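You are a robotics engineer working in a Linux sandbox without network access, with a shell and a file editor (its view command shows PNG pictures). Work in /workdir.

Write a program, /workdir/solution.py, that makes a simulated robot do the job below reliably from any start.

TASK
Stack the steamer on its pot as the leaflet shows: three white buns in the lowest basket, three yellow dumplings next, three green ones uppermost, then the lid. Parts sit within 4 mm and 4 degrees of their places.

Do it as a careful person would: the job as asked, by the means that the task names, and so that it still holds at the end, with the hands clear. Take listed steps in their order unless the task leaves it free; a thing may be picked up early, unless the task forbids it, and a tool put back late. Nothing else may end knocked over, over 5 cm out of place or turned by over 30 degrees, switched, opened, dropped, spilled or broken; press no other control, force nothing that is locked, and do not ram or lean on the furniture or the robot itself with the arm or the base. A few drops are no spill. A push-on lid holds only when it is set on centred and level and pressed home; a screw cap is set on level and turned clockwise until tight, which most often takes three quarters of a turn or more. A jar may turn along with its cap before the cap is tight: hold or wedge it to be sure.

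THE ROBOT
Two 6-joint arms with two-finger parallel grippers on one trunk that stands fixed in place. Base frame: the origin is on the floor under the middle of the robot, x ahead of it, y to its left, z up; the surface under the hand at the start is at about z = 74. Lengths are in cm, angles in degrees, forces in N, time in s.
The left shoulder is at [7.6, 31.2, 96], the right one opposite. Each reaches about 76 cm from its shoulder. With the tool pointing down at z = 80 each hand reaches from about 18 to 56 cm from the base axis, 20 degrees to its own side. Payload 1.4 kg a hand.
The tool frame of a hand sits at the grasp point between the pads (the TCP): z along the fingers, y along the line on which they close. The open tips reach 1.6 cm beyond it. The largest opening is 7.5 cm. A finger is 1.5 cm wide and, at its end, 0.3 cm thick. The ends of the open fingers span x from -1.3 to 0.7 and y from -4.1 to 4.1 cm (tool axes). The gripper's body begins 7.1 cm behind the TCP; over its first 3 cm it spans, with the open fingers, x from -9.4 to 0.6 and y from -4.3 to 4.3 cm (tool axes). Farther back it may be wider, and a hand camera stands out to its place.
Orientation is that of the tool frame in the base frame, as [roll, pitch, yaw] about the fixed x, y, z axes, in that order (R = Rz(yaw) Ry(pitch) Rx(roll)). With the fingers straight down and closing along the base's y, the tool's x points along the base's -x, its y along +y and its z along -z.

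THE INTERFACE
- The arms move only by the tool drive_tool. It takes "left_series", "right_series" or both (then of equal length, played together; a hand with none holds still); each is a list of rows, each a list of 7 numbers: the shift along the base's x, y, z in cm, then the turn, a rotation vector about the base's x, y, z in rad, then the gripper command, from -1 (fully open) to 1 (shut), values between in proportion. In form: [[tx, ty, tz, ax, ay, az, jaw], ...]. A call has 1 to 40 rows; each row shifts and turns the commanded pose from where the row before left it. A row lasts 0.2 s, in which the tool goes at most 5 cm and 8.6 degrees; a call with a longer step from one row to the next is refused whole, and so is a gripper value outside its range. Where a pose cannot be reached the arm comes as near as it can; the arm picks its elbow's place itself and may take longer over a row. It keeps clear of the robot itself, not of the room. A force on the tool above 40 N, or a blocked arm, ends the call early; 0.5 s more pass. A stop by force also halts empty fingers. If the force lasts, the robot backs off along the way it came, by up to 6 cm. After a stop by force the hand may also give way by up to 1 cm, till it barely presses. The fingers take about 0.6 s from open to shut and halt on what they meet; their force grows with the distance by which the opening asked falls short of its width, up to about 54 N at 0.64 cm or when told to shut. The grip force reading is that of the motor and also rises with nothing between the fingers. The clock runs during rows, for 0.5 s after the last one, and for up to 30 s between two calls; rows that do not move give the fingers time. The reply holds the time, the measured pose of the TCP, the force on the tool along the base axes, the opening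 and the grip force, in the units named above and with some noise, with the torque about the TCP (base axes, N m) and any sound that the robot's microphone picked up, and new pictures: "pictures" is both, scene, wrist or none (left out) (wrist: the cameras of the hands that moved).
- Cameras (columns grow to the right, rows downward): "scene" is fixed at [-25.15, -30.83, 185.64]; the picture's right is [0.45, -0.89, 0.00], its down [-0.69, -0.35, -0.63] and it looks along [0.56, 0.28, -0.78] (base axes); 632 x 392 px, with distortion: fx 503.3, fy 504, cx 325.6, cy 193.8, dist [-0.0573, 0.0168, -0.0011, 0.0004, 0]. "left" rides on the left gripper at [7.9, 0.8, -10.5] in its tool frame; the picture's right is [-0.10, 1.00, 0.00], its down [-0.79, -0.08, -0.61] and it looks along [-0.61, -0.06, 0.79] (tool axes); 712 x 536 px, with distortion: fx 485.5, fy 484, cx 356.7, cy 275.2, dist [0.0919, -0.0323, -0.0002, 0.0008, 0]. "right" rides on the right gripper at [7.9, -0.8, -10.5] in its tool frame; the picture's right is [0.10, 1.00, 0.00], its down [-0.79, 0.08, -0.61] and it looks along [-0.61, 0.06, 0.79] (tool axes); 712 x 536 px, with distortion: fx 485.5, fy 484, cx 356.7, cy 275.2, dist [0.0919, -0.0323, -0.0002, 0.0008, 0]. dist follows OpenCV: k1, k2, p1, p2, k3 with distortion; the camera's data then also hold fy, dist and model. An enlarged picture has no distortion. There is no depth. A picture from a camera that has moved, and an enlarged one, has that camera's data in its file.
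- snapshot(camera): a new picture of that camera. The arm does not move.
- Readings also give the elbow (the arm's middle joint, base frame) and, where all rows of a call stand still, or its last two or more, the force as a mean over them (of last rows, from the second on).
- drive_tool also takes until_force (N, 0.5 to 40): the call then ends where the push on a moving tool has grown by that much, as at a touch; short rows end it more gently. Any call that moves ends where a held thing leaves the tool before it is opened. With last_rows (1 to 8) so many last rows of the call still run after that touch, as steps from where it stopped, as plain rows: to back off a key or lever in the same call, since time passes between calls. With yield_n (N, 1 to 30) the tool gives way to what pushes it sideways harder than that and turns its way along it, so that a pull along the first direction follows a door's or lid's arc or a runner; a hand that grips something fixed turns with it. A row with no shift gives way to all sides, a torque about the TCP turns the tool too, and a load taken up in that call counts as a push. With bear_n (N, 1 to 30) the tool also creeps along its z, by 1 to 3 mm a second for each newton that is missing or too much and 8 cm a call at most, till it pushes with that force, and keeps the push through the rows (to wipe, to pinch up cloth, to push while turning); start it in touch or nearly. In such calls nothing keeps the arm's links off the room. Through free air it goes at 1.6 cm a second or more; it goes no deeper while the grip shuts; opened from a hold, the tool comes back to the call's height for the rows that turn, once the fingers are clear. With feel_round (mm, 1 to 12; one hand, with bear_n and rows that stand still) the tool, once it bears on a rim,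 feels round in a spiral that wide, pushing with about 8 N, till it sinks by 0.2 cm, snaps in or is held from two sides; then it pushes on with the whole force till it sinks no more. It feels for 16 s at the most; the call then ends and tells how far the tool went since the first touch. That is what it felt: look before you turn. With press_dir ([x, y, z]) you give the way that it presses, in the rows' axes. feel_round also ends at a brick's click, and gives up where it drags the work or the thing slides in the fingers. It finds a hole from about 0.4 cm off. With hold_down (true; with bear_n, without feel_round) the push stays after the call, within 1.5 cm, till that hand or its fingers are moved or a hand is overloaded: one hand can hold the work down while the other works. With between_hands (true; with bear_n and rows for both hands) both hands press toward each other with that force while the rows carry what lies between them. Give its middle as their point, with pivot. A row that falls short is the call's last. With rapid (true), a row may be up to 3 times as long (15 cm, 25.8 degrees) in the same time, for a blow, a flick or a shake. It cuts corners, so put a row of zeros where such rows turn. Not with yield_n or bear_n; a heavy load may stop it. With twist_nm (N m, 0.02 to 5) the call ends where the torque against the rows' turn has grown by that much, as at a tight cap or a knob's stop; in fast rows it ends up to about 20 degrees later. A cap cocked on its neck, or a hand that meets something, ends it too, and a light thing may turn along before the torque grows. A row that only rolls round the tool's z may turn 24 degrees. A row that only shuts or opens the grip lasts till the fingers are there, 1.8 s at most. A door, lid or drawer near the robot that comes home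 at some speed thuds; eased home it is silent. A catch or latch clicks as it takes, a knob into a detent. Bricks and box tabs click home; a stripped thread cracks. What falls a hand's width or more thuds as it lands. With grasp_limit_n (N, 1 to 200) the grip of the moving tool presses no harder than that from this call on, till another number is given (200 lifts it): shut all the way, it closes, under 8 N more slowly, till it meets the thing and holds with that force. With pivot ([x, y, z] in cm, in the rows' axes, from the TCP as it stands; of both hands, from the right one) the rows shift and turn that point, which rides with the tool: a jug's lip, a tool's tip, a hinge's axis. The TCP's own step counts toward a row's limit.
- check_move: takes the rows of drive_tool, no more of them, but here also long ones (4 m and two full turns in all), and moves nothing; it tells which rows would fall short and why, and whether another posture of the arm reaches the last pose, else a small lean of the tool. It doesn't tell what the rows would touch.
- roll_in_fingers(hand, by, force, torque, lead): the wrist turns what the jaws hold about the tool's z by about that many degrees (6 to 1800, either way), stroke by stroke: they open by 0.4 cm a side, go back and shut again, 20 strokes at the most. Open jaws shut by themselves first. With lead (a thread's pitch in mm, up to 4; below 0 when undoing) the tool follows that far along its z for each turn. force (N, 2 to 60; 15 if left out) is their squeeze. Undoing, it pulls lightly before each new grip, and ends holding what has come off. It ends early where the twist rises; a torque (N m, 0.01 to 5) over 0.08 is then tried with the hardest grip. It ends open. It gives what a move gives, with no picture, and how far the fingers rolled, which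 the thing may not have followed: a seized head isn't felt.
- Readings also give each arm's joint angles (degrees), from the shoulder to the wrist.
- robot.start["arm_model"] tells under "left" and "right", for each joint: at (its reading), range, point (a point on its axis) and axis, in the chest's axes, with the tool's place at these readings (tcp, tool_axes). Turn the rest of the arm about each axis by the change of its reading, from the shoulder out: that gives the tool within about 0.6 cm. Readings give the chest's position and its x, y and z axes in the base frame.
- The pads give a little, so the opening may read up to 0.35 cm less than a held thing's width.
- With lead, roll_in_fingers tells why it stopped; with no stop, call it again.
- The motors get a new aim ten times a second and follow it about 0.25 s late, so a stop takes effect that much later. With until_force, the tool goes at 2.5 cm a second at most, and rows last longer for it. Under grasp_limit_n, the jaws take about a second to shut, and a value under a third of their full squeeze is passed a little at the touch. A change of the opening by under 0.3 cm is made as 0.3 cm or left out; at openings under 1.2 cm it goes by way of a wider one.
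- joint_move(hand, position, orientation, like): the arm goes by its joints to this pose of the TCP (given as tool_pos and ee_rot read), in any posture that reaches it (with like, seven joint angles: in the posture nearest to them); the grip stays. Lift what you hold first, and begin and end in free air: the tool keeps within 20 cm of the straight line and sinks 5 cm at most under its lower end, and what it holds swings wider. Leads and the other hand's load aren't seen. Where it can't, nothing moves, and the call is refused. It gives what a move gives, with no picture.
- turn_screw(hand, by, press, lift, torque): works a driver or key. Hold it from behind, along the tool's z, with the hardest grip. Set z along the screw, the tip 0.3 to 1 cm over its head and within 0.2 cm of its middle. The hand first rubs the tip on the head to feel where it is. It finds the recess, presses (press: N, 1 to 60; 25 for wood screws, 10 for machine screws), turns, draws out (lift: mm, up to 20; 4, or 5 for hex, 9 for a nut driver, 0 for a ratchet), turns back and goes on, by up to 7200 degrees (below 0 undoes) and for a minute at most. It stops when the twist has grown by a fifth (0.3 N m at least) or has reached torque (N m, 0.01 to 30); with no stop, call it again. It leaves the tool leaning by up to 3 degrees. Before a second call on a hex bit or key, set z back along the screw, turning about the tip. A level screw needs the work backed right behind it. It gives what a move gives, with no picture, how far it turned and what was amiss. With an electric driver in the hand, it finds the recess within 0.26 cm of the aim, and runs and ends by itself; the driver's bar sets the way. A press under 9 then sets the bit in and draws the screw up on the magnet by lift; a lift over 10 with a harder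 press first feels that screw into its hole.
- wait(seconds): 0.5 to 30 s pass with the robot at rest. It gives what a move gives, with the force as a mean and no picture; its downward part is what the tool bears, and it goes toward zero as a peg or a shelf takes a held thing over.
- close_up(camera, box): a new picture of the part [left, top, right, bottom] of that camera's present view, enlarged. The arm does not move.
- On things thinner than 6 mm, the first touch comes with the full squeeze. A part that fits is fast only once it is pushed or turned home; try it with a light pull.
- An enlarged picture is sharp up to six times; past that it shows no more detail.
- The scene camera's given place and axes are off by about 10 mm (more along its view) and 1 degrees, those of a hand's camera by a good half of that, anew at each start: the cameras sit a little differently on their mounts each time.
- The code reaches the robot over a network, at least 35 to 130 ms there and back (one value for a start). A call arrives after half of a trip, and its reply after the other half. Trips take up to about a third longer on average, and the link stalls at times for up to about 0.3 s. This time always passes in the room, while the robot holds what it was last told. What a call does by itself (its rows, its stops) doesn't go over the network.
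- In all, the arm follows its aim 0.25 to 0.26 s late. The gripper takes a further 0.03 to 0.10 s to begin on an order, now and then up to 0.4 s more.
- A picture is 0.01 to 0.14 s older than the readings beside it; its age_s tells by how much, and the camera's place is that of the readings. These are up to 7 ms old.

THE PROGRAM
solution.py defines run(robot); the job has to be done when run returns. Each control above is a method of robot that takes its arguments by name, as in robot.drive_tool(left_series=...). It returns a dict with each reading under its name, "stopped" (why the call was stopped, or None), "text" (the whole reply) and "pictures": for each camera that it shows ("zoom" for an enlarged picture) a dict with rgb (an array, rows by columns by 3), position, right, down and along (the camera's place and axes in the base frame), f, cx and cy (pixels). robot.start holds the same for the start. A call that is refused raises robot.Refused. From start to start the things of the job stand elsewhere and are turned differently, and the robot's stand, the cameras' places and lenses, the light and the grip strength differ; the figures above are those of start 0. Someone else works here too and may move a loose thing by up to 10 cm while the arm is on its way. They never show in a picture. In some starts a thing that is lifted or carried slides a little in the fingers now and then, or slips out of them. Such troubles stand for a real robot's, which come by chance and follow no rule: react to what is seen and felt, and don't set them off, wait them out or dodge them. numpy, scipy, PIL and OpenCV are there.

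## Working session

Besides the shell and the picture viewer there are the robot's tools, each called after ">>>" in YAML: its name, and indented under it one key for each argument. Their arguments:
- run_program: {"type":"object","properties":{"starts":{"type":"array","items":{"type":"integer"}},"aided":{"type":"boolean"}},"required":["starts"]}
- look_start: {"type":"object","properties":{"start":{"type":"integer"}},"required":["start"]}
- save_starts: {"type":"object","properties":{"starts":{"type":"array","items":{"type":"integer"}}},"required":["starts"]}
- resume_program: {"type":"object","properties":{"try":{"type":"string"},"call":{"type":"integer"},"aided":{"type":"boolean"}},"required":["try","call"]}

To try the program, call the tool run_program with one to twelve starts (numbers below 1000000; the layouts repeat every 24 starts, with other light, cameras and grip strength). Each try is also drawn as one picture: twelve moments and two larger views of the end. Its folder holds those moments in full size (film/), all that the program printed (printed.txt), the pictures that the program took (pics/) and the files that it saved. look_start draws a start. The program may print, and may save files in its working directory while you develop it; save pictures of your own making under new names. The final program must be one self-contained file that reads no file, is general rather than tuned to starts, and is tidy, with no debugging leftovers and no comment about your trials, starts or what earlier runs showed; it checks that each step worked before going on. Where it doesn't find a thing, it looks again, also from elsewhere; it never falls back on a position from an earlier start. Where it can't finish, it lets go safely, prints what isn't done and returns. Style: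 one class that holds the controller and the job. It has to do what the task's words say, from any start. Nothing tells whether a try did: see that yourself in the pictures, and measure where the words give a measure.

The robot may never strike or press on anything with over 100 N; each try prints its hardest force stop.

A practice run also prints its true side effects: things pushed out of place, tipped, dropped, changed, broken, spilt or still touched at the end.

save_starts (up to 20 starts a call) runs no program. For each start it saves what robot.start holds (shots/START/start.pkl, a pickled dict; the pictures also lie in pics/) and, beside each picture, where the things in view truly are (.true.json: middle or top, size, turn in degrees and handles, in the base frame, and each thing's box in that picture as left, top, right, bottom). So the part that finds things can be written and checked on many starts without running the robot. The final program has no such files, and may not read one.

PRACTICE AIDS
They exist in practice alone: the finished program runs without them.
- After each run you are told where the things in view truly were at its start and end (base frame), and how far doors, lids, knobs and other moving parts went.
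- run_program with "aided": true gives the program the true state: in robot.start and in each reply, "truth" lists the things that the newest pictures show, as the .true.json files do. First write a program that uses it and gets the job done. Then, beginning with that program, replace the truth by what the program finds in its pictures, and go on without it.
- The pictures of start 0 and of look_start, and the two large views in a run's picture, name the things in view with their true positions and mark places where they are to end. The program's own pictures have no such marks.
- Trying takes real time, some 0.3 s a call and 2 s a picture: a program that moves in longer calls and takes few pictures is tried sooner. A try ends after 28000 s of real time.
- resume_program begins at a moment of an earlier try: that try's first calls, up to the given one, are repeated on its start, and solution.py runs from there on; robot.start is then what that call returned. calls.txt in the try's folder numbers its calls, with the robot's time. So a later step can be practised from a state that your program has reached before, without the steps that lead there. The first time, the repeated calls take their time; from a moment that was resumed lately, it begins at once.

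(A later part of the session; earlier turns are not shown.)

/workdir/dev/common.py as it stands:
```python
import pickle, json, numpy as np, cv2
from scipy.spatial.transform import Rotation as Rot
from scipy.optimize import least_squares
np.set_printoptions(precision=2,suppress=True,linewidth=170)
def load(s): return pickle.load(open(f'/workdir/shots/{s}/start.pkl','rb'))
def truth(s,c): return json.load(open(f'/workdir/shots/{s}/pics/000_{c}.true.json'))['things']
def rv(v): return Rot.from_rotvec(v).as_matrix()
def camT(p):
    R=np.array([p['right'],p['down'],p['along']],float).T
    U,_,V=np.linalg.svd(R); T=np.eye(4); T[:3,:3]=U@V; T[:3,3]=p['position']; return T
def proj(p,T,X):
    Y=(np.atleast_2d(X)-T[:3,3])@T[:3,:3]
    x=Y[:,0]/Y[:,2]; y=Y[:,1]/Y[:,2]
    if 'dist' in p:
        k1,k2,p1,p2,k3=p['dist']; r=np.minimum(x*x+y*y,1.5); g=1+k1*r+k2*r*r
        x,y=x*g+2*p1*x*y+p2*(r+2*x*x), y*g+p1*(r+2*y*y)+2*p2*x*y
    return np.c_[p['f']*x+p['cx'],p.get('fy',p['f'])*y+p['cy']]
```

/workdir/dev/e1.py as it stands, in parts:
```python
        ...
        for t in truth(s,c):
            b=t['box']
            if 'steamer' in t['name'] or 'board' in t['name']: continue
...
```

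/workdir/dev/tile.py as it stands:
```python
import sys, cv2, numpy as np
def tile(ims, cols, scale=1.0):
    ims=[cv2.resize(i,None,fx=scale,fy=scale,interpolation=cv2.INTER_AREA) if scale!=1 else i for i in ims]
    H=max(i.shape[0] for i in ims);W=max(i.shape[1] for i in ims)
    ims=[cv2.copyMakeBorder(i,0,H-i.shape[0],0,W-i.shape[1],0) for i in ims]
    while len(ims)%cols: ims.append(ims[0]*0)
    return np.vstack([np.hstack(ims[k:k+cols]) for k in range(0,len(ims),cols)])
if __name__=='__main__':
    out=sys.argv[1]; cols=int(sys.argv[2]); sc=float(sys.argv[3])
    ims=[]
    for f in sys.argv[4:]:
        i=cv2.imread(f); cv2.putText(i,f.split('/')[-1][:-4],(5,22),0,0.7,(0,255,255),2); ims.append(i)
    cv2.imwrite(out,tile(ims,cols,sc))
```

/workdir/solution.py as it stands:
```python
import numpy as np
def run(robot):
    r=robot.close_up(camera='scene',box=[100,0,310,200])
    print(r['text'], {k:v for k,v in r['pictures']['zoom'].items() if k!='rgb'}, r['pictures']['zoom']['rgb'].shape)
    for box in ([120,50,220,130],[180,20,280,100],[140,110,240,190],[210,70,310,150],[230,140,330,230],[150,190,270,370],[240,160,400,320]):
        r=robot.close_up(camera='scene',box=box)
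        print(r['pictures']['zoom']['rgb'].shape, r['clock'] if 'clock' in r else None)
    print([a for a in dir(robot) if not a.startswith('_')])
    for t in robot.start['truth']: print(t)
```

View /workdir/dev/t.png

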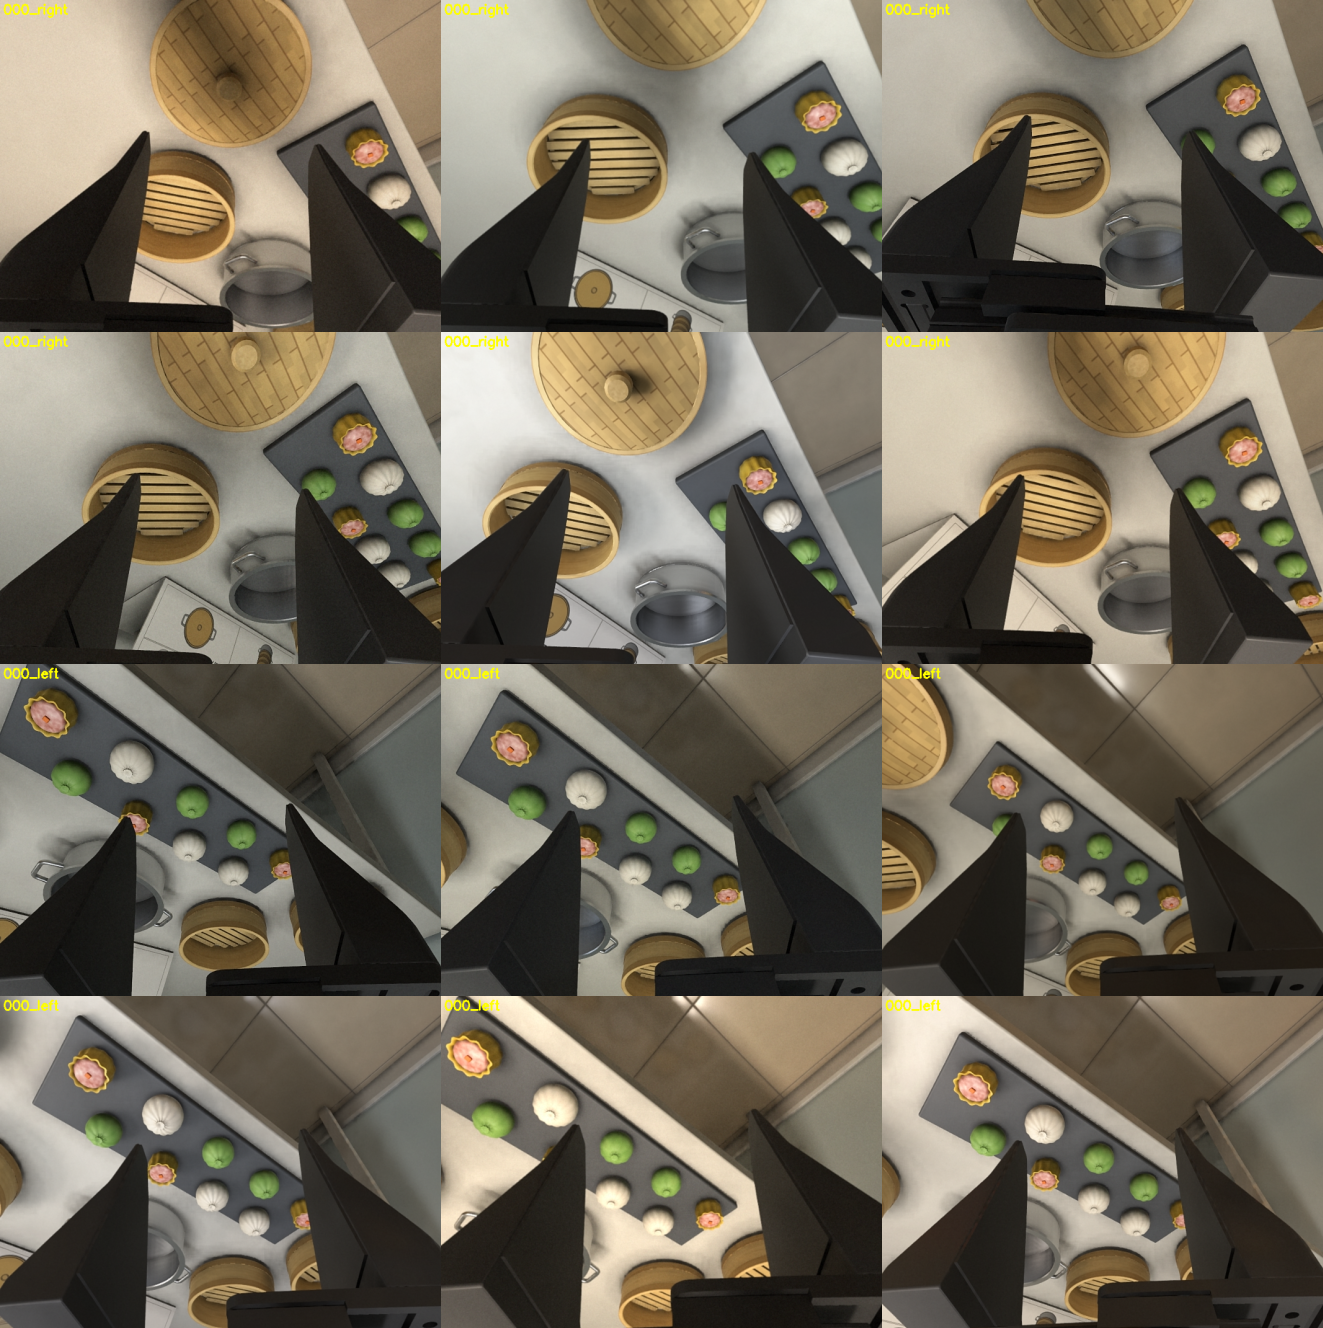

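```bash
cd /workdir/dev; sed -i "s/            b=t\['box'\]/            b=t.get('box',[0,0,0,0])/" e1.py; python3 e1.py
```

```text
0 left [  7.76   0.72 -10.44] [-0.61 -0.06  0.79] [-0.1  1.   0. ] 485.5 356.7 275.2 [ 0.09 -0.03] 2 [ 10.83 -10.93]
0 right [  7.93  -0.83 -10.47] [-0.61  0.06  0.79] [0.1 1.  0. ] 485.5 356.7 275.2 [ 0.09 -0.03] 6 [ 17.63 -34.25]
1 left [  8.05   0.85 -10.42] [-0.61 -0.06  0.79] [-0.1  1.   0. ] 485.5 356.7 275.2 [ 0.09 -0.03] 2 [ 11.86 -30.9 ]
1 right [  7.94  -0.7  -10.5 ] [-0.61  0.06  0.79] [ 0.1  1.  -0. ] 485.5 356.7 275.2 [ 0.09 -0.03] 3 [34.21 15.32]
2 left [  8.14   0.74 -10.41] [-0.61 -0.06  0.79] [-0.1  1.  -0. ] 485.5 356.7 275.2 [ 0.09 -0.03] 2 [ 25.58 -15.34]
2 right [  7.99  -0.72 -10.51] [-0.61  0.06  0.79] [0.1 1.  0. ] 485.5 356.7 275.2 [ 0.09 -0.03] 6 [-1.3 -9.2]
3 left [  7.86   0.9  -10.4 ] [-0.61 -0.06  0.79] [-0.1  1.   0. ] 485.5 356.7 275.2 [ 0.09 -0.03] 9 [-12.03 -21.51]
3 right [  7.9   -0.75 -10.47] [-0.61  0.06  0.79] [ 0.1  1.  -0. ] 485.5 356.7 275.2 [ 0.09 -0.03] 6 [25.39 -0.77]
4 left [  7.94   0.9  -10.44] [-0.61 -0.06  0.79] [-0.1   0.99 -0.  ] 485.5 356.7 275.2 [ 0.09 -0.03] 1 [ -9.23 -27.55]
4 right [  7.9   -0.77 -10.48] [-0.61  0.06  0.79] [0.09 1.   0.  ] 485.5 356.7 275.2 [ 0.09 -0.03] 7 [-11.96  12.06]
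5 left [  7.97   0.64 -10.4 ] [-0.61 -0.06  0.79] [-0.1  1.   0. ] 485.5 356.7 275.2 [ 0.09 -0.03] 9 [-20.36  -2.71]
5 right [  7.99  -0.81 -10.48] [-0.61  0.06  0.79] [0.1 1.  0. ] 485.5 356.7 275.2 [ 0.09 -0.03] 6 [-18.33 -15.22]
6 left [  7.8    0.63 -10.41] [-0.61 -0.06  0.79] [-0.1  1.   0. ] 485.5 356.7 275.2 [ 0.09 -0.03] 3 [ 4.62 13.95]
6 right [  7.94  -0.81 -10.52] [-0.61  0.06  0.79] [0.1 1.  0. ] 485.5 356.7 275.2 [ 0.09 -0.03] 4 [-2.78 13.54]
7 left [  7.82   0.88 -10.43] [-0.61 -0.06  0.79] [-0.1  1.  -0. ] 485.5 356.7 275.2 [ 0.09 -0.03] 9 [-43.6   16.15]
7 right [  7.87  -0.79 -10.49] [-0.61  0.06  0.79] [ 0.1  1.  -0. ] 485.5 356.7 275.2 [ 0.09 -0.03] 7 [-13.  -21.2]
8 left [  7.89   0.66 -10.4 ] [-0.61 -0.06  0.79] [-0.1  1.  -0. ] 485.5 356.7 275.2 [ 0.09 -0.03] 8 [  3.77 -13.94]
8 right [  7.95  -0.84 -10.47] [-0.61  0.06  0.79] [ 0.1  1.  -0. ] 485.5 356.7 275.2 [ 0.09 -0.03] 4 [20.36 -0.13]
9 left [  7.81   0.72 -10.43] [-0.61 -0.06  0.79] [-0.1  1.   0. ] 485.5 356.7 275.2 [ 0.09 -0.03] 9 [-7.93 -1.16]
9 right [  7.88  -0.82 -10.5 ] [-0.61  0.06  0.79] [ 0.1  1.  -0. ] 485.5 356.7 275.2 [ 0.09 -0.03] 6 [-30.98   8.23]
10 left [  7.75   0.76 -10.39] [-0.61 -0.06  0.79] [-0.1  1.   0. ] 485.5 356.7 275.2 [ 0.09 -0.03] 9 [-11.66  -7.15]
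10 right [  7.95  -0.82 -10.46] [-0.61  0.06  0.79] [ 0.1  1.  -0. ] 485.5 356.7 275.2 [ 0.09 -0.03] 8 [-31.51  13.33]
11 left [  8.01   0.63 -10.46] [-0.61 -0.06  0.79] [-0.1  1.   0. ] 485.5 356.7 275.2 [ 0.09 -0.03] 3 [24.58 10.43]
11 right [  7.99  -0.77 -10.49] [-0.61  0.06  0.79] [0.1 1.  0. ] 485.5 356.7 275.2 [ 0.09 -0.03] 8 [ -4.14 -15.3 ]
12 left [  7.8    0.74 -10.41] [-0.61 -0.06  0.79] [-0.1  1.   0. ] 485.5 356.7 275.2 [ 0.09 -0.03] 2 [ 1.08 26.93]
12 right [  7.91  -0.86 -10.49] [-0.61  0.06  0.79] [0.1 1.  0. ] 485.5 356.7 275.2 [ 0.09 -0.03] 4 [33.88 33.6 ]
13 left [  7.93   0.91 -10.43] [-0.61 -0.06  0.79] [-0.1  1.  -0. ] 485.5 356.7 275.2 [ 0.09 -0.03] 9 [ -3.43 -10.26]
13 right [  7.89  -0.73 -10.49] [-0.61  0.06  0.79] [ 0.1  1.  -0. ] 485.5 356.7 275.2 [ 0.09 -0.03] 6 [-13.59 -33.19]
14 left [  8.06   0.84 -10.41] [-0.61 -0.06  0.79] [-0.1  1.  -0. ] 485.5 356.7 275.2 [ 0.09 -0.03] 2 [-2.61 -8.69]
14 right [  7.94  -0.67 -10.5 ] [-0.61  0.06  0.79] [ 0.1  1.  -0. ] 485.5 356.7 275.2 [ 0.09 -0.03] 4 [-4.26  0.2 ]
15 left [  7.77   0.85 -10.44] [-0.61 -0.06  0.79] [-0.1  1.   0. ] 485.5 356.7 275.2 [ 0.09 -0.03] 1 [7.34 1.51]
15 right [  7.84  -0.77 -10.46] [-0.61  0.06  0.79] [0.1 1.  0. ] 485.5 356.7 275.2 [ 0.09 -0.03] 6 [ 18.46 -16.13]
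16 left [  7.75   0.8  -10.4 ] [-0.61 -0.06  0.79] [-0.1  1.   0. ] 485.5 356.7 275.2 [ 0.09 -0.03] 3 [ 30.65 -14.26]
16 right [  7.88  -0.85 -10.54] [-0.61  0.06  0.79] [0.1 1.  0. ] 485.5 356.7 275.2 [ 0.09 -0.03] 7 [-20.46   8.49]
17 left [  7.99   0.61 -10.41] [-0.61 -0.06  0.79] [-0.1  1.   0. ] 485.5 356.7 275.2 [ 0.09 -0.03] 3 [19.98  4.15]
17 right [  8.01  -0.79 -10.5 ] [-0.61  0.06  0.79] [0.1 1.  0. ] 485.5 356.7 275.2 [ 0.09 -0.03] 4 [ 7.51 -9.57]
18 left [  7.86   0.72 -10.42] [-0.61 -0.06  0.79] [-0.1  1.  -0. ] 485.5 356.7 275.2 [ 0.09 -0.03] 3 [42.9  10.79]
18 right [  7.93  -0.8  -10.5 ] [-0.61  0.06  0.79] [ 0.1  1.  -0. ] 485.5 356.7 275.2 [ 0.09 -0.03] 3 [46.44 26.63]
19 left [  7.78   0.77 -10.43] [-0.61 -0.06  0.79] [-0.1  1.  -0. ] 485.5 356.7 275.2 [ 0.09 -0.03] 9 [-2.18 -8.95]
19 right [  7.89  -0.82 -10.47] [-0.61  0.06  0.79] [ 0.1  1.  -0. ] 485.5 356.7 275.2 [ 0.09 -0.03] 6 [ 2.78 -9.6 ]
20 left [  7.79   0.88 -10.44] [-0.61 -0.06  0.79] [-0.1  1.   0. ] 485.5 356.7 275.2 [ 0.09 -0.03] 9 [2.67 8.  ]
20 right [  7.88  -0.79 -10.49] [-0.61  0.06  0.79] [0.1 1.  0. ] 485.5 356.7 275.2 [ 0.09 -0.03] 6 [-10.82 -13.15]
21 left [  7.92   0.92 -10.39] [-0.61 -0.06  0.79] [-0.1  1.  -0. ] 485.5 356.7 275.2 [ 0.09 -0.03] 3 [ 23.16 -10.4 ]
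21 right [  7.88  -0.74 -10.49] [-0.61  0.06  0.79] [ 0.1  1.  -0. ] 485.5 356.7 275.2 [ 0.09 -0.03] 5 [-14.16  11.42]
22 left [  7.97   0.65 -10.44] [-0.61 -0.06  0.79] [-0.1  1.   0. ] 485.5 356.7 275.2 [ 0.09 -0.03] 1 [-50.26 -14.62]
22 right [  7.98  -0.83 -10.48] [-0.61  0.06  0.79] [ 0.1  1.  -0. ] 485.5 356.7 275.2 [ 0.09 -0.03] 6 [-14.38  20.04]
23 left [  7.96   0.94 -10.43] [-0.61 -0.06  0.79] [-0.1  1.   0. ] 485.5 356.7 275.2 [ 0.09 -0.03] 9 [  5.74 -12.24]
23 right [  7.86  -0.75 -10.5 ] [-0.61  0.06  0.79] [ 0.1  1.  -0. ] 485.5 356.7 275.2 [ 0.09 -0.03] 3 [49.48 20.49]
0 [ 6.   30.   -4.09] [ 0.  0. -1.]
1 [ 8. 30.  0.] [-0.  1.  0.]
3 [ 8.  30.  26.4] [-0.  1.  0.]
4 [ 2.  30.  50.9] [-0.  1. -0.]
5 [-1.95 30.   58.31] [-1. -0.  0.]
6 [ 2.   30.   61.83] [-0.  0. -1.]
tcp [ 6.4  30.   74.93] [[ 1. -0. -0.]
 [ 0.  1.  0.]
 [ 0. -0.  1.]]
0 [  6.   -30.    -4.09] [0. 0. 1.]
1 [  8. -30.   0.] [0. 1. 0.]
3 [  8.  -30.   26.4] [ 0.  1. -0.]
4 [  2.01 -30.    50.9 ] [ 0.  1. -0.]
5 [ -1.95 -30.    58.3 ] [ 1. -0.  0.]
6 [  2.   -30.    61.83] [ 0. -0.  1.]
tcp [  6.4  -30.    74.93] [[ 1. -0.  0.]
 [ 0.  1.  0.]
 [ 0. -0.  1.]]
```

```bash
cd /workdir/dev; cat > kin.py <<'E'
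import numpy as np
from scipy.spatial.transform import Rotation as Rot
def rv(v): return Rot.from_rotvec(v).as_matrix()
def pose(p,head,tilt,roll=0):
    """tool pointing down, leaned by tilt toward heading, camera under; roll about tool z"""
    R=rv([0,0,np.radians(head)])@rv([0,-np.radians(tilt),0])@np.diag([-1.,1,-1])@rv([0,0,np.radians(roll)])
    T=np.eye(4);T[:3,:3]=R;T[:3,3]=p;return T
L1,L2=26.4,np.hypot(6,24.5); A2=np.arctan2(6,24.5)
def ik(hand,T):
    """returns (stretch distance, q1..q6 in own convention)"""
    y0=30 if hand=='left' else -30
    R=T[:3,:3]; W=T[:3,3]-4.4*R[:,0]-16.62*R[:,2]
    q1=np.arctan2(W[1]-y0,W[0]-6)
    e=np.array([np.cos(q1),np.sin(q1),0]); n=np.array([-np.sin(q1),np.cos(q1),0])
    z=R[:,2]; a=np.arctan2(z@e,z[2]); q5=np.arcsin(z@n)
    r=np.hypot(W[0]-6,W[1]-y0)-2-7.41*np.sin(a); h=W[2]-96-7.41*np.cos(a)
    d=np.hypot(r,h)
    c=np.clip((d*d-L1*L1-L2*L2)/(2*L1*L2),-1,1); b=np.arccos(c)
    q2=np.arctan2(r,h)-np.arctan2(L2*np.sin(b),L1+L2*np.cos(b)); q3=b+A2
    a=a%(2*np.pi)
    q4=a-q2-q3
    x0=e*np.cos(a)-np.array([0,0,1.])*np.sin(a)
    q6=np.arctan2(np.cross(x0,R[:,0])@z,x0@R[:,0])
    return d,np.degrees([q1,q2,q3,q4,q5,q6])
if __name__=='__main__':
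    np.set_printoptions(precision=1,suppress=True)
    print(ik('left',pose([24.62,48.4,96.37],0,0)),ik('right',pose([32.11,-8.82,96.67],1,0)))
    for hand in ['left','right']:
        y0=30 if hand=='left' else -30
        for name,c,z in [('L1',(63.3,3.9),84.3),('L3',(63.3,3.9),94.3),('b1',(74.5,39),79),('b2',(80,17.5),79),('b3',(48,-14),79)]:
            near=np.degrees(np.arctan2(y0-c[1],6-c[0])); out=[]
            for phi in range(0,121,15):
                az=near+phi; p=[c[0]+7.5*np.cos(np.radians(az)),c[1]+7.5*np.sin(np.radians(az)),z]
                best=None
                for t in range(0,80):
                    d,q=ik(hand,pose(p,az+90,t))
                    if d<50.8: best=t;break
                out.append(best)
            print(hand,name,out)
        for z in (83,88,93):
            for dx in (-1.7,3.4):
                p=np.array([63.3+dx*.707,3.9-dx*.707,z]); h0=np.degrees(np.arctan2(p[1]-y0,p[0]-6))
                print(hand,'food',z,dx,[next((t for t in range(80) if ik(hand,pose(p,h0+dh,t))[0]<50.8),None) for dh in (0,10,20,30,40)])
E
python3 kin.py
```

```text
(np.float64(36.7418077118263), array([ 38.6,   5. , 103. ,  71.9,   0. ,  38.6])) (np.float64(42.98864096479229), array([34.9, 22.2, 81. , 76.8,  0. , 33.9]))
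left L1 [None, 75, 34, 31, 32, 35, 39, 46, 58]
left L3 [None, None, 48, 41, 40, 42, 46, 53, 64]
left b1 [None, None, 60, 48, 46, 49, 54, 65, None]
left b2 [None, None, None, 76, 68, 71, None, None, None]
left b3 [None, 23, 20, 22, 24, 28, 32, 39, 49]
left food 83 -1.7 [34, 34, 35, 37, 41]
left food 83 3.4 [45, 46, 48, 51, 57]
left food 88 -1.7 [36, 37, 38, 40, 45]
left food 88 3.4 [48, 48, 50, 54, 60]
left food 93 -1.7 [40, 41, 42, 45, 49]
left food 93 3.4 [51, 52, 54, 57, 63]
right L1 [None, None, 51, 42, 41, 44, 48, 57, 72]
right L3 [None, None, 61, 51, 49, 50, 55, 63, 76]
right b1 [None, None, None, None, None, None, None, None, None]
right b2 [None, None, None, None, None, None, None, None, None]
right b3 [0, 0, 0, 0, 0, 0, 0, 0, 2]
right food 83 -1.7 [45, 46, 48, 51, 57]
right food 83 3.4 [49, 50, 52, 55, 62]
right food 88 -1.7 [48, 48, 50, 54, 60]
right food 88 3.4 [51, 52, 54, 58, 64]
right food 93 -1.7 [51, 52, 54, 57, 63]
right food 93 3.4 [55, 55, 57, 61, 68]
```

```bash
cd /workdir; cat > dev/base.py <<'E'
import numpy as np, pickle, time
from scipy.spatial.transform import Rotation as Rot
np.set_printoptions(precision=2,suppress=True,linewidth=170)
def rv(v): return Rot.from_rotvec(v).as_matrix()
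def pose(p,head,tilt,roll=0):
    R=rv([0,0,np.radians(head)])@rv([0,-np.radians(tilt),0])@np.diag([-1.,1,-1])@rv([0,0,np.radians(roll)])
    T=np.eye(4);T[:3,:3]=R;T[:3,3]=p;return T
class B:
    def __init__(s,robot):
        s.r=robot; s.last=robot.start; s.log=[]; s.jaw={'left':-1,'right':-1}
        s.cmd={h:s.read(h) for h in ('left','right')}
    def read(s,h):
        T=np.eye(4);T[:3,:3]=Rot.from_euler('xyz',s.last[h+'_ee_rot'],degrees=True).as_matrix();T[:3,3]=s.last[h+'_tool_pos'];return T
    def go(s,h,T,jaw=None,step=3.,turn=7.,still=1,tag='',**kw):
        if jaw is not None: s.jaw[h]=jaw
        d=T[:3,3]-s.cmd[h][:3,3]; w=Rot.from_matrix(T[:3,:3]@s.cmd[h][:3,:3].T).as_rotvec()
        n=int(max(1,np.ceil(np.linalg.norm(d)/step),np.ceil(np.degrees(np.linalg.norm(w))/turn)))
        rows=[[*map(float,d/n),*map(float,w/n),s.jaw[h]]]*n+[[0,0,0,0,0,0,s.jaw[h]]]*still
        r=s.r.drive_tool(**{h+'_series':rows},**kw); s.last={**s.last,**r}; s.cmd[h]=T.copy()
        M=s.read(h)
        print(tag,h,'t',r['clock'],'cmd',T[:3,3],'err',M[:3,3]-T[:3,3],np.degrees(Rot.from_matrix(M[:3,:3]@T[:3,:3].T).as_rotvec()),'F',r[h+'_wrist_force'],'w',r[h+'_gripper_width'],r[h+'_grip_force'],r['stopped'])
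        return r
    def shot(s,c,tag=''):
        r=s.r.snapshot(camera=c)
        s.log.append(dict(cam=c,tag=tag,pic=r['pictures'][c],state={k:v for k,v in s.last.items() if k not in('pictures','arm_model')},cmd=dict(s.cmd)))
        return r
    def save(s):
        pickle.dump(dict(log=s.log,start=s.r.start),open('log.pkl','wb'))
E
cat dev/base.py - > solution.py <<'E'
def run(robot):
    b=B(robot)
    for i in range(3): r=b.go('right',b.cmd['right'],tag='still')
    print(r['text'])
    b.go('right',pose([40,-25,100],0,10))
    b.go('left',pose([35,30,100],0,10))
    # view of the right gripper from the left camera
    b.go('right',pose([42,-8,100],0,0))
    b.go('left',pose([40,14,108],-90,55))
    r=b.shot('left'); print(r['text'], r.keys())
    b.go('right',pose([42,-8,100],90,0))
    b.shot('left')
    b.go('right',pose([42,-8,100],90,0),jaw=1,still=5)
    b.shot('left');b.shot('right')
    b.go('right',pose([42,-8,100],-40,0),jaw=0,still=5)
    b.shot('left');b.shot('right')
    b.go('left',pose([35,30,100],0,10))
    # side views of the basket and the lid
    b.go('right',pose([45,-28,92],60,30),jaw=-1);b.shot('right')
    b.go('right',pose([40,-30,88],70,55));b.shot('right')
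    b.go('right',pose([40,-30,83],70,60));b.shot('right')
    b.go('right',pose([30,-28,84],80,55));b.shot('right')
    b.go('right',pose([30,-28,95],60,20))
    b.go('right',pose([48,-15,92],20,0));b.shot('right')
    b.go('right',pose([52,-10,102],0,40));b.shot('right')
    b.go('right',pose([56,-4,110],-35,62));b.shot('right')
    for box in ([150,0,450,220],[350,0,650,220],[150,150,450,370],[350,150,650,370]):
        robot.close_up(camera='right',box=box)
    b.save()
E
```

```text
(no output)
```

>>> run_program:
  starts: [9]
  aided: true

```text
start 9: the program ran to its end; ended at 46 s after 36 calls; force stops 0; side effects: none; picture: runs/004_start9/film.png
truly, at the start (base frame, cm): steamer pot middle [63.3, 3.9, 77.0], turned -135.0 degrees; steamer basket middle [73.0, 36.3, 76.9], turned -139.0 degrees; pork bun middle [60.7, 22.9, 76.9], turned -96.0 degrees; pork bun middle [41.7, 13.0, 76.9], turned 104.0 degrees; pork bun middle [54.8, 17.2, 76.9], turned -16.0 degrees; steamer basket middle [79.4, 18.2, 76.9], turned -115.0 degrees; shumai dumpling middle [35.8, 7.3, 76.8], turned -176.0 degrees; shumai dumpling middle [59.3, 30.2, 76.8], turned -136.0 degrees; shumai dumpling middle [49.0, 11.5, 76.8], turned 64.0 degrees; steamer basket middle [47.3, -15.7, 76.9], turned -97.0 degrees; cabbage dumpling middle [53.4, 24.5, 76.8], turned -56.0 degrees; cabbage dumpling middle [43.1, 5.7, 76.8], turned 144.0 degrees; cabbage dumpling middle [47.5, 18.8, 76.8], turned 24.0 degrees; steamer lid middle [27.7, -9.3, 76.9], turned -133.0 degrees; dumpling board middle [49.7, 16.5, 74.6], turned -136.0 degrees
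truly, at the end (base frame, cm): steamer pot middle [63.3, 3.9, 77.0], turned -135.0 degrees; steamer basket middle [73.0, 36.3, 76.9], turned -139.0 degrees; pork bun middle [60.7, 22.9, 76.9], turned -96.0 degrees; pork bun middle [41.7, 13.0, 76.9], turned 104.0 degrees; pork bun middle [54.8, 17.2, 76.9], turned -16.0 degrees; steamer basket middle [79.4, 18.2, 76.9], turned -115.0 degrees; shumai dumpling middle [59.3, 30.2, 76.8], turned -136.0 degrees; shumai dumpling middle [49.0, 11.5, 76.8], turned 64.0 degrees; steamer basket middle [47.3, -15.7, 76.9], turned -97.0 degrees; cabbage dumpling middle [53.4, 24.5, 76.8], turned -56.0 degrees; cabbage dumpling middle [43.1, 5.7, 76.8], turned 144.0 degrees; cabbage dumpling middle [47.5, 18.8, 76.8], turned 24.0 degrees; steamer leaflet middle [79.5, -15.7, 87.3], turned -136.0 degrees; dumpling board middle [49.7, 16.5, 74.6], turned -136.0 degrees
width: 7.5
left_grip_force: 0.0
left_joint angles: [16.9, 14.4, 0.0, 91.4, 74.0, 89.9, 16.2]
left_elbow: [14.21, 27.48, 121.61]
right_tool_pos: [26.83, -6.06, 96.61]
right_ee_rot: [-179.5, 0.8, -179.1]
right_wrist_force: [0.2, -0.1, 0.6]
right_mean force: [-0.17, 0.02, -0.14]
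right_torque: [-0.02, 0.01, -0.02]
right_gripper_width: 7.5
right_grip_force: 0.0
right_joint angles: [44.0, 16.5, 0.0, 88.6, 74.6, 90.9, 43.2]
right_elbow: [12.81, -23.4, 121.31]
right joints allow a turn about the tool's z of: [70.0, -170.0]
chest position: [0.01, -0.01, 96.0]
chest axes: [[1.0, 0.0, 0.0], [0.0, 1.0, 0.0], [0.0, 0.0, 1.0]]
 right t 6.0 cmd [ 40. -25. 100.] err [-0.47 -0.11  0.  ] [-0.39  0.5  -0.77] F [-5.7, 1.0, -4.1] w 7.5 0.2 None
 left t 7.6 cmd [ 35.  30. 100.] err [-0.08  0.15 -0.12] [-0.01  1.4   1.2 ] F [6.5, -0.1, 3.3] w 7.5 0.1 None
 right t 9.2 cmd [ 42.  -8. 100.] err [-0.68 -5.95  0.3 ] [ 0.23 -4.8   0.81] F [-10.4, -5.6, -5.6] w 7.5 0.1 None
 left t 13.0 cmd [ 40.  14. 108.] err [-0.18  0.49 -0.09] [ 1.2  -0.04  1.48] F [-7.8, -1.3, -5.1] w 7.5 0.0 None
taken dict_keys(['stopped', 'text', 'taken', 'truth', 'pictures'])
 right t 16.5 cmd [ 42.  -8. 100.] err [-0.1  -6.17 -0.95] [ 2.51  0.66 -1.58] F [9.4, 4.0, 3.8] w 7.5 0.0 None
 right t 18.9 cmd [ 42.  -8. 100.] err [-0.1  -6.14 -0.95] [ 2.61  0.77 -1.08] F [6.6, 1.6, 0.5] w 0.0 43.5 None
 right t 24.9 cmd [ 42.  -8. 100.] err [-0.77 -5.42 -0.88] [-2.01 -1.19  1.28] F [9.3, 4.7, 3.0] w 3.8 0.0 None
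 left t 29.0 cmd [ 35.  30. 100.] err [ 0.47 -0.3   0.74] [-0.43 -2.49 -1.78] F [-0.5, -0.5, 2.1] w 7.5 0.0 None
 right t 32.8 cmd [ 45. -28.  92.] err [-1.   -5.89 -0.04] [ 2.07 -1.8  -0.91] F [-6.3, 2.3, -1.3] w 7.5 0.1 None
 right t 34.5 cmd [ 40. -30.  88.] err [-0.36 -6.22  0.05] [ 1.07 -1.5   0.13] F [0.9, 1.1, 2.0] w 7.5 0.1 None
 right t 36.1 cmd [ 40. -30.  83.] err [-0.65 -5.95  0.17] [2.2  0.16 0.76] F [-0.3, 0.3, 2.7] w 7.5 0.1 None
 right t 37.0 cmd [ 30. -28.  84.] err [ 7.57 -6.96 -1.65] [ 8.33  0.61 -8.71] F [4.5, -4.3, -2.8] w 7.5 0.0 None
 right t 39.1 cmd [ 30. -28.  95.] err [ 7.91 -7.15 -1.56] [ 4.72 -8.11 -5.86] F [0.3, -2.1, -3.3] w 7.5 0.1 None
 right t 41.5 cmd [ 48. -15.  92.] err [ 7.22 -7.95  0.07] [ -2.56 -11.78  -2.26] F [-8.1, -2.8, -0.1] w 7.5 0.1 None
 right t 43.9 cmd [ 52. -10. 102.] err [ 6.87 -8.04 -2.05] [-3.9  -6.13 -5.45] F [9.7, 2.1, 2.7] w 7.5 0.0 None
 right t 45.6 cmd [ 56.  -4. 110.] err [ 6.23 -9.52 -1.95] [-2.11 -2.1   4.16] F [-6.9, -6.1, -2.2] w 7.5 0.2 None
```

```bash
cd /workdir; head -c 1200 runs/004_start9/printed.txt; cat runs/004_start9/calls.txt | head -20; ls runs/004_start9 runs/004_start9/pics; python3 - <<'E'
import pickle
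d=pickle.load(open('/workdir/runs/004_start9/log.pkl','rb'))
print(d['log'][0]['state']['text']); print(d['log'][9]['state']['text'])
E
python3 dev/tile.py dev/t.png 3 0.7 $(ls runs/004_start9/pics/0*.png | grep -v 000_ | head -12)
```

```text
still right t 1.5 cmd [26.82 -6.06 96.61] err [0.01 0.   0.  ] [-0.  -0.   0.1] F [-0.1, 0.4, 0.2] w 7.5 0.1 None
still right t 2.5 cmd [26.82 -6.06 96.61] err [0.01 0.   0.  ] [-0.  -0.   0.1] F [0.9, 0.1, 0.1] w 7.5 0.0 None
still right t 3.5 cmd [26.82 -6.06 96.61] err [0.01 0.   0.  ] [-0.  -0.   0.1] F [0.2, -0.1, 0.6] w 7.5 0.0 None
clock: 3.5
left_tool_pos: [34.02, 20.16, 96.61]
left_ee_rot: [-179.9, 0.2, 179.3]
left_wrist_force: [-0.2, 0.3, 0.5]
left_mean force: [-0.09, 0.17, 0.21]
left_torque: [-0.02, 0.01, -0.02]
left_gripper_width: 7.5
left_grip_force: 0.0
left_joint angles: [16.9, 14.4, 0.0, 91.4, 74.0, 89.9, 16.2]
left_elbow: [14.21, 27.48, 121.61]
right_tool_pos: [26.83, -6.06, 96.61]
right_ee_rot: [-179.5, 0.8, -179.1]
right_wrist_force: [0.2, -0.1, 0.6]
right_mean force: [-0.17, 0.02, -0.14]
right_torque: [-0.02, 0.01, -0.02]
right_gripper_width: 7.5
right_grip_force: 0.0
right_joint angles: [44.0, 16.5, 0.0, 88.6, 74.6, 90.9, 43.2]
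right_elbow: [12.81, -23.4, 121.31]
right joints allow a turn about the tool's z of: [70.0, -170.0]
chest position: [0.01, -0.01, 96.0]
chest axes: [[1.0, 0.0, 0.0], [0.0, 1.0, 0.0], [0.0, 0.0, 1.0]]
 right t 6.0 cmd [ 40. -25. 100.] err1 1.5 s drive_tool
2 2.5 s drive_tool
3 3.5 s drive_tool
4 6.0 s drive_tool
5 7.6 s drive_tool
6 9.2 s drive_tool
7 13.0 s drive_tool
8 13.1 s snapshot
9 16.5 s drive_tool
10 16.6 s snapshot
11 18.9 s drive_tool
12 19.0 s snapshot
13 19.1 s snapshot
14 24.9 s drive_tool
15 25.0 s snapshot
16 25.2 s snapshot
17 29.0 s drive_tool
18 32.8 s drive_tool
19 32.9 s snapshot
20 34.5 s drive_tool
runs/004_start9:
calls.txt
film
film.png
log.pkl
pics
printed.txt
solution.py

runs/004_start9/pics:
000_left.json
000_left.png
000_right.json
000_right.png
000_scene.json
000_scene.png
010_left.json
010_left.png
012_left.json
012_left.png
015_left.json
015_left.png
016_right.json
016_right.png
019_left.json
019_left.png
020_right.json
020_right.png
024_right.json
024_right.png
026_right.json
026_right.png
028_right.json
028_right.png
030_right.json
030_right.png
034_right.json
034_right.png
036_right.json
036_right.png
039_right.json
039_right.png
040_zoom.json
040_zoom.png
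041_zoom.json
041_zoom.png
042_zoom.json
042_zoom.png
043_zoom.json
043_zoom.png
clock: 13.0
left_tool_pos: [39.82, 14.49, 107.91]
left_ee_rot: [179.9, 53.8, 91.4]
left_wrist_force: [-7.8, -1.3, -5.1]
left_torque: [0.11, -0.01, 0.08]
left_gripper_width: 7.5
left_grip_force: 0.0
left_joint angles: [8.0, 13.0, 0.0, 75.2, 79.1, 37.3, -74.3]
left_elbow: [13.81, 28.88, 121.7]
right_tool_pos: [41.27, -13.98, 100.39]
right_ee_rot: [179.9, 4.6, -179.3]
right_wrist_force: [-9.4, -4.2, -4.3]
right_torque: [0.01, -0.09, 0.08]
right_gripper_width: 7.5
right_grip_force: 0.1
right_joint angles: [22.7, 33.7, 0.0, 54.6, 87.4, 91.6, 21.9]
right_elbow: [21.4, -23.6, 118.01]
left joints allow a turn about the tool's z of: [40.0, -200.0]
chest position: [0.01, -0.01, 96.0]
chest axes: [[1.0, 0.0, 0.0], [0.0, 1.0, 0.0], [0.0, 0.0, 1.0]]
clock: 37.0
left_tool_pos: [35.35, 29.76, 100.69]
left_ee_rot: [-179.5, 12.1, 178.8]
left_wrist_force: [-1.6, -0.6, 1.0]
left_torque: [-0.03, -0.09, -0.09]
left_gripper_width: 7.5
left_grip_force: 0.1
left_joint angles: [0.2, 3.3, 0.0, 94.2, 70.3, 89.3, -0.9]
left_elbow: [9.5, 30.0, 122.4]
right_tool_pos: [37.57, -34.96, 82.35]
right_ee_rot: [174.2, 62.8, -113.7]
right_wrist_force: [4.5, -4.3, -2.8]
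right_torque: [0.06, 0.14, -0.03]
right_gripper_width: 7.5
right_grip_force: 0.0
right_joint angles: [-31.7, 35.8, 0.0, 110.2, 60.0, 30.4, -116.5]
right_elbow: [20.8, -39.2, 117.4]
right hand out of reach, approached as far as the arm can: row 1 (row 1: joint 6 at its end (1 is at the shoulder); short by 1.0 cm and 1.0 degrees)
right joints allow a turn about the tool's z of: [240.0, 0.0]
chest position: [0.01, -0.01, 96.0]
chest axes: [[1.0, 0.0, 0.0], [0.0, 1.0, 0.0], [0.0, 0.0, 1.0]]
```

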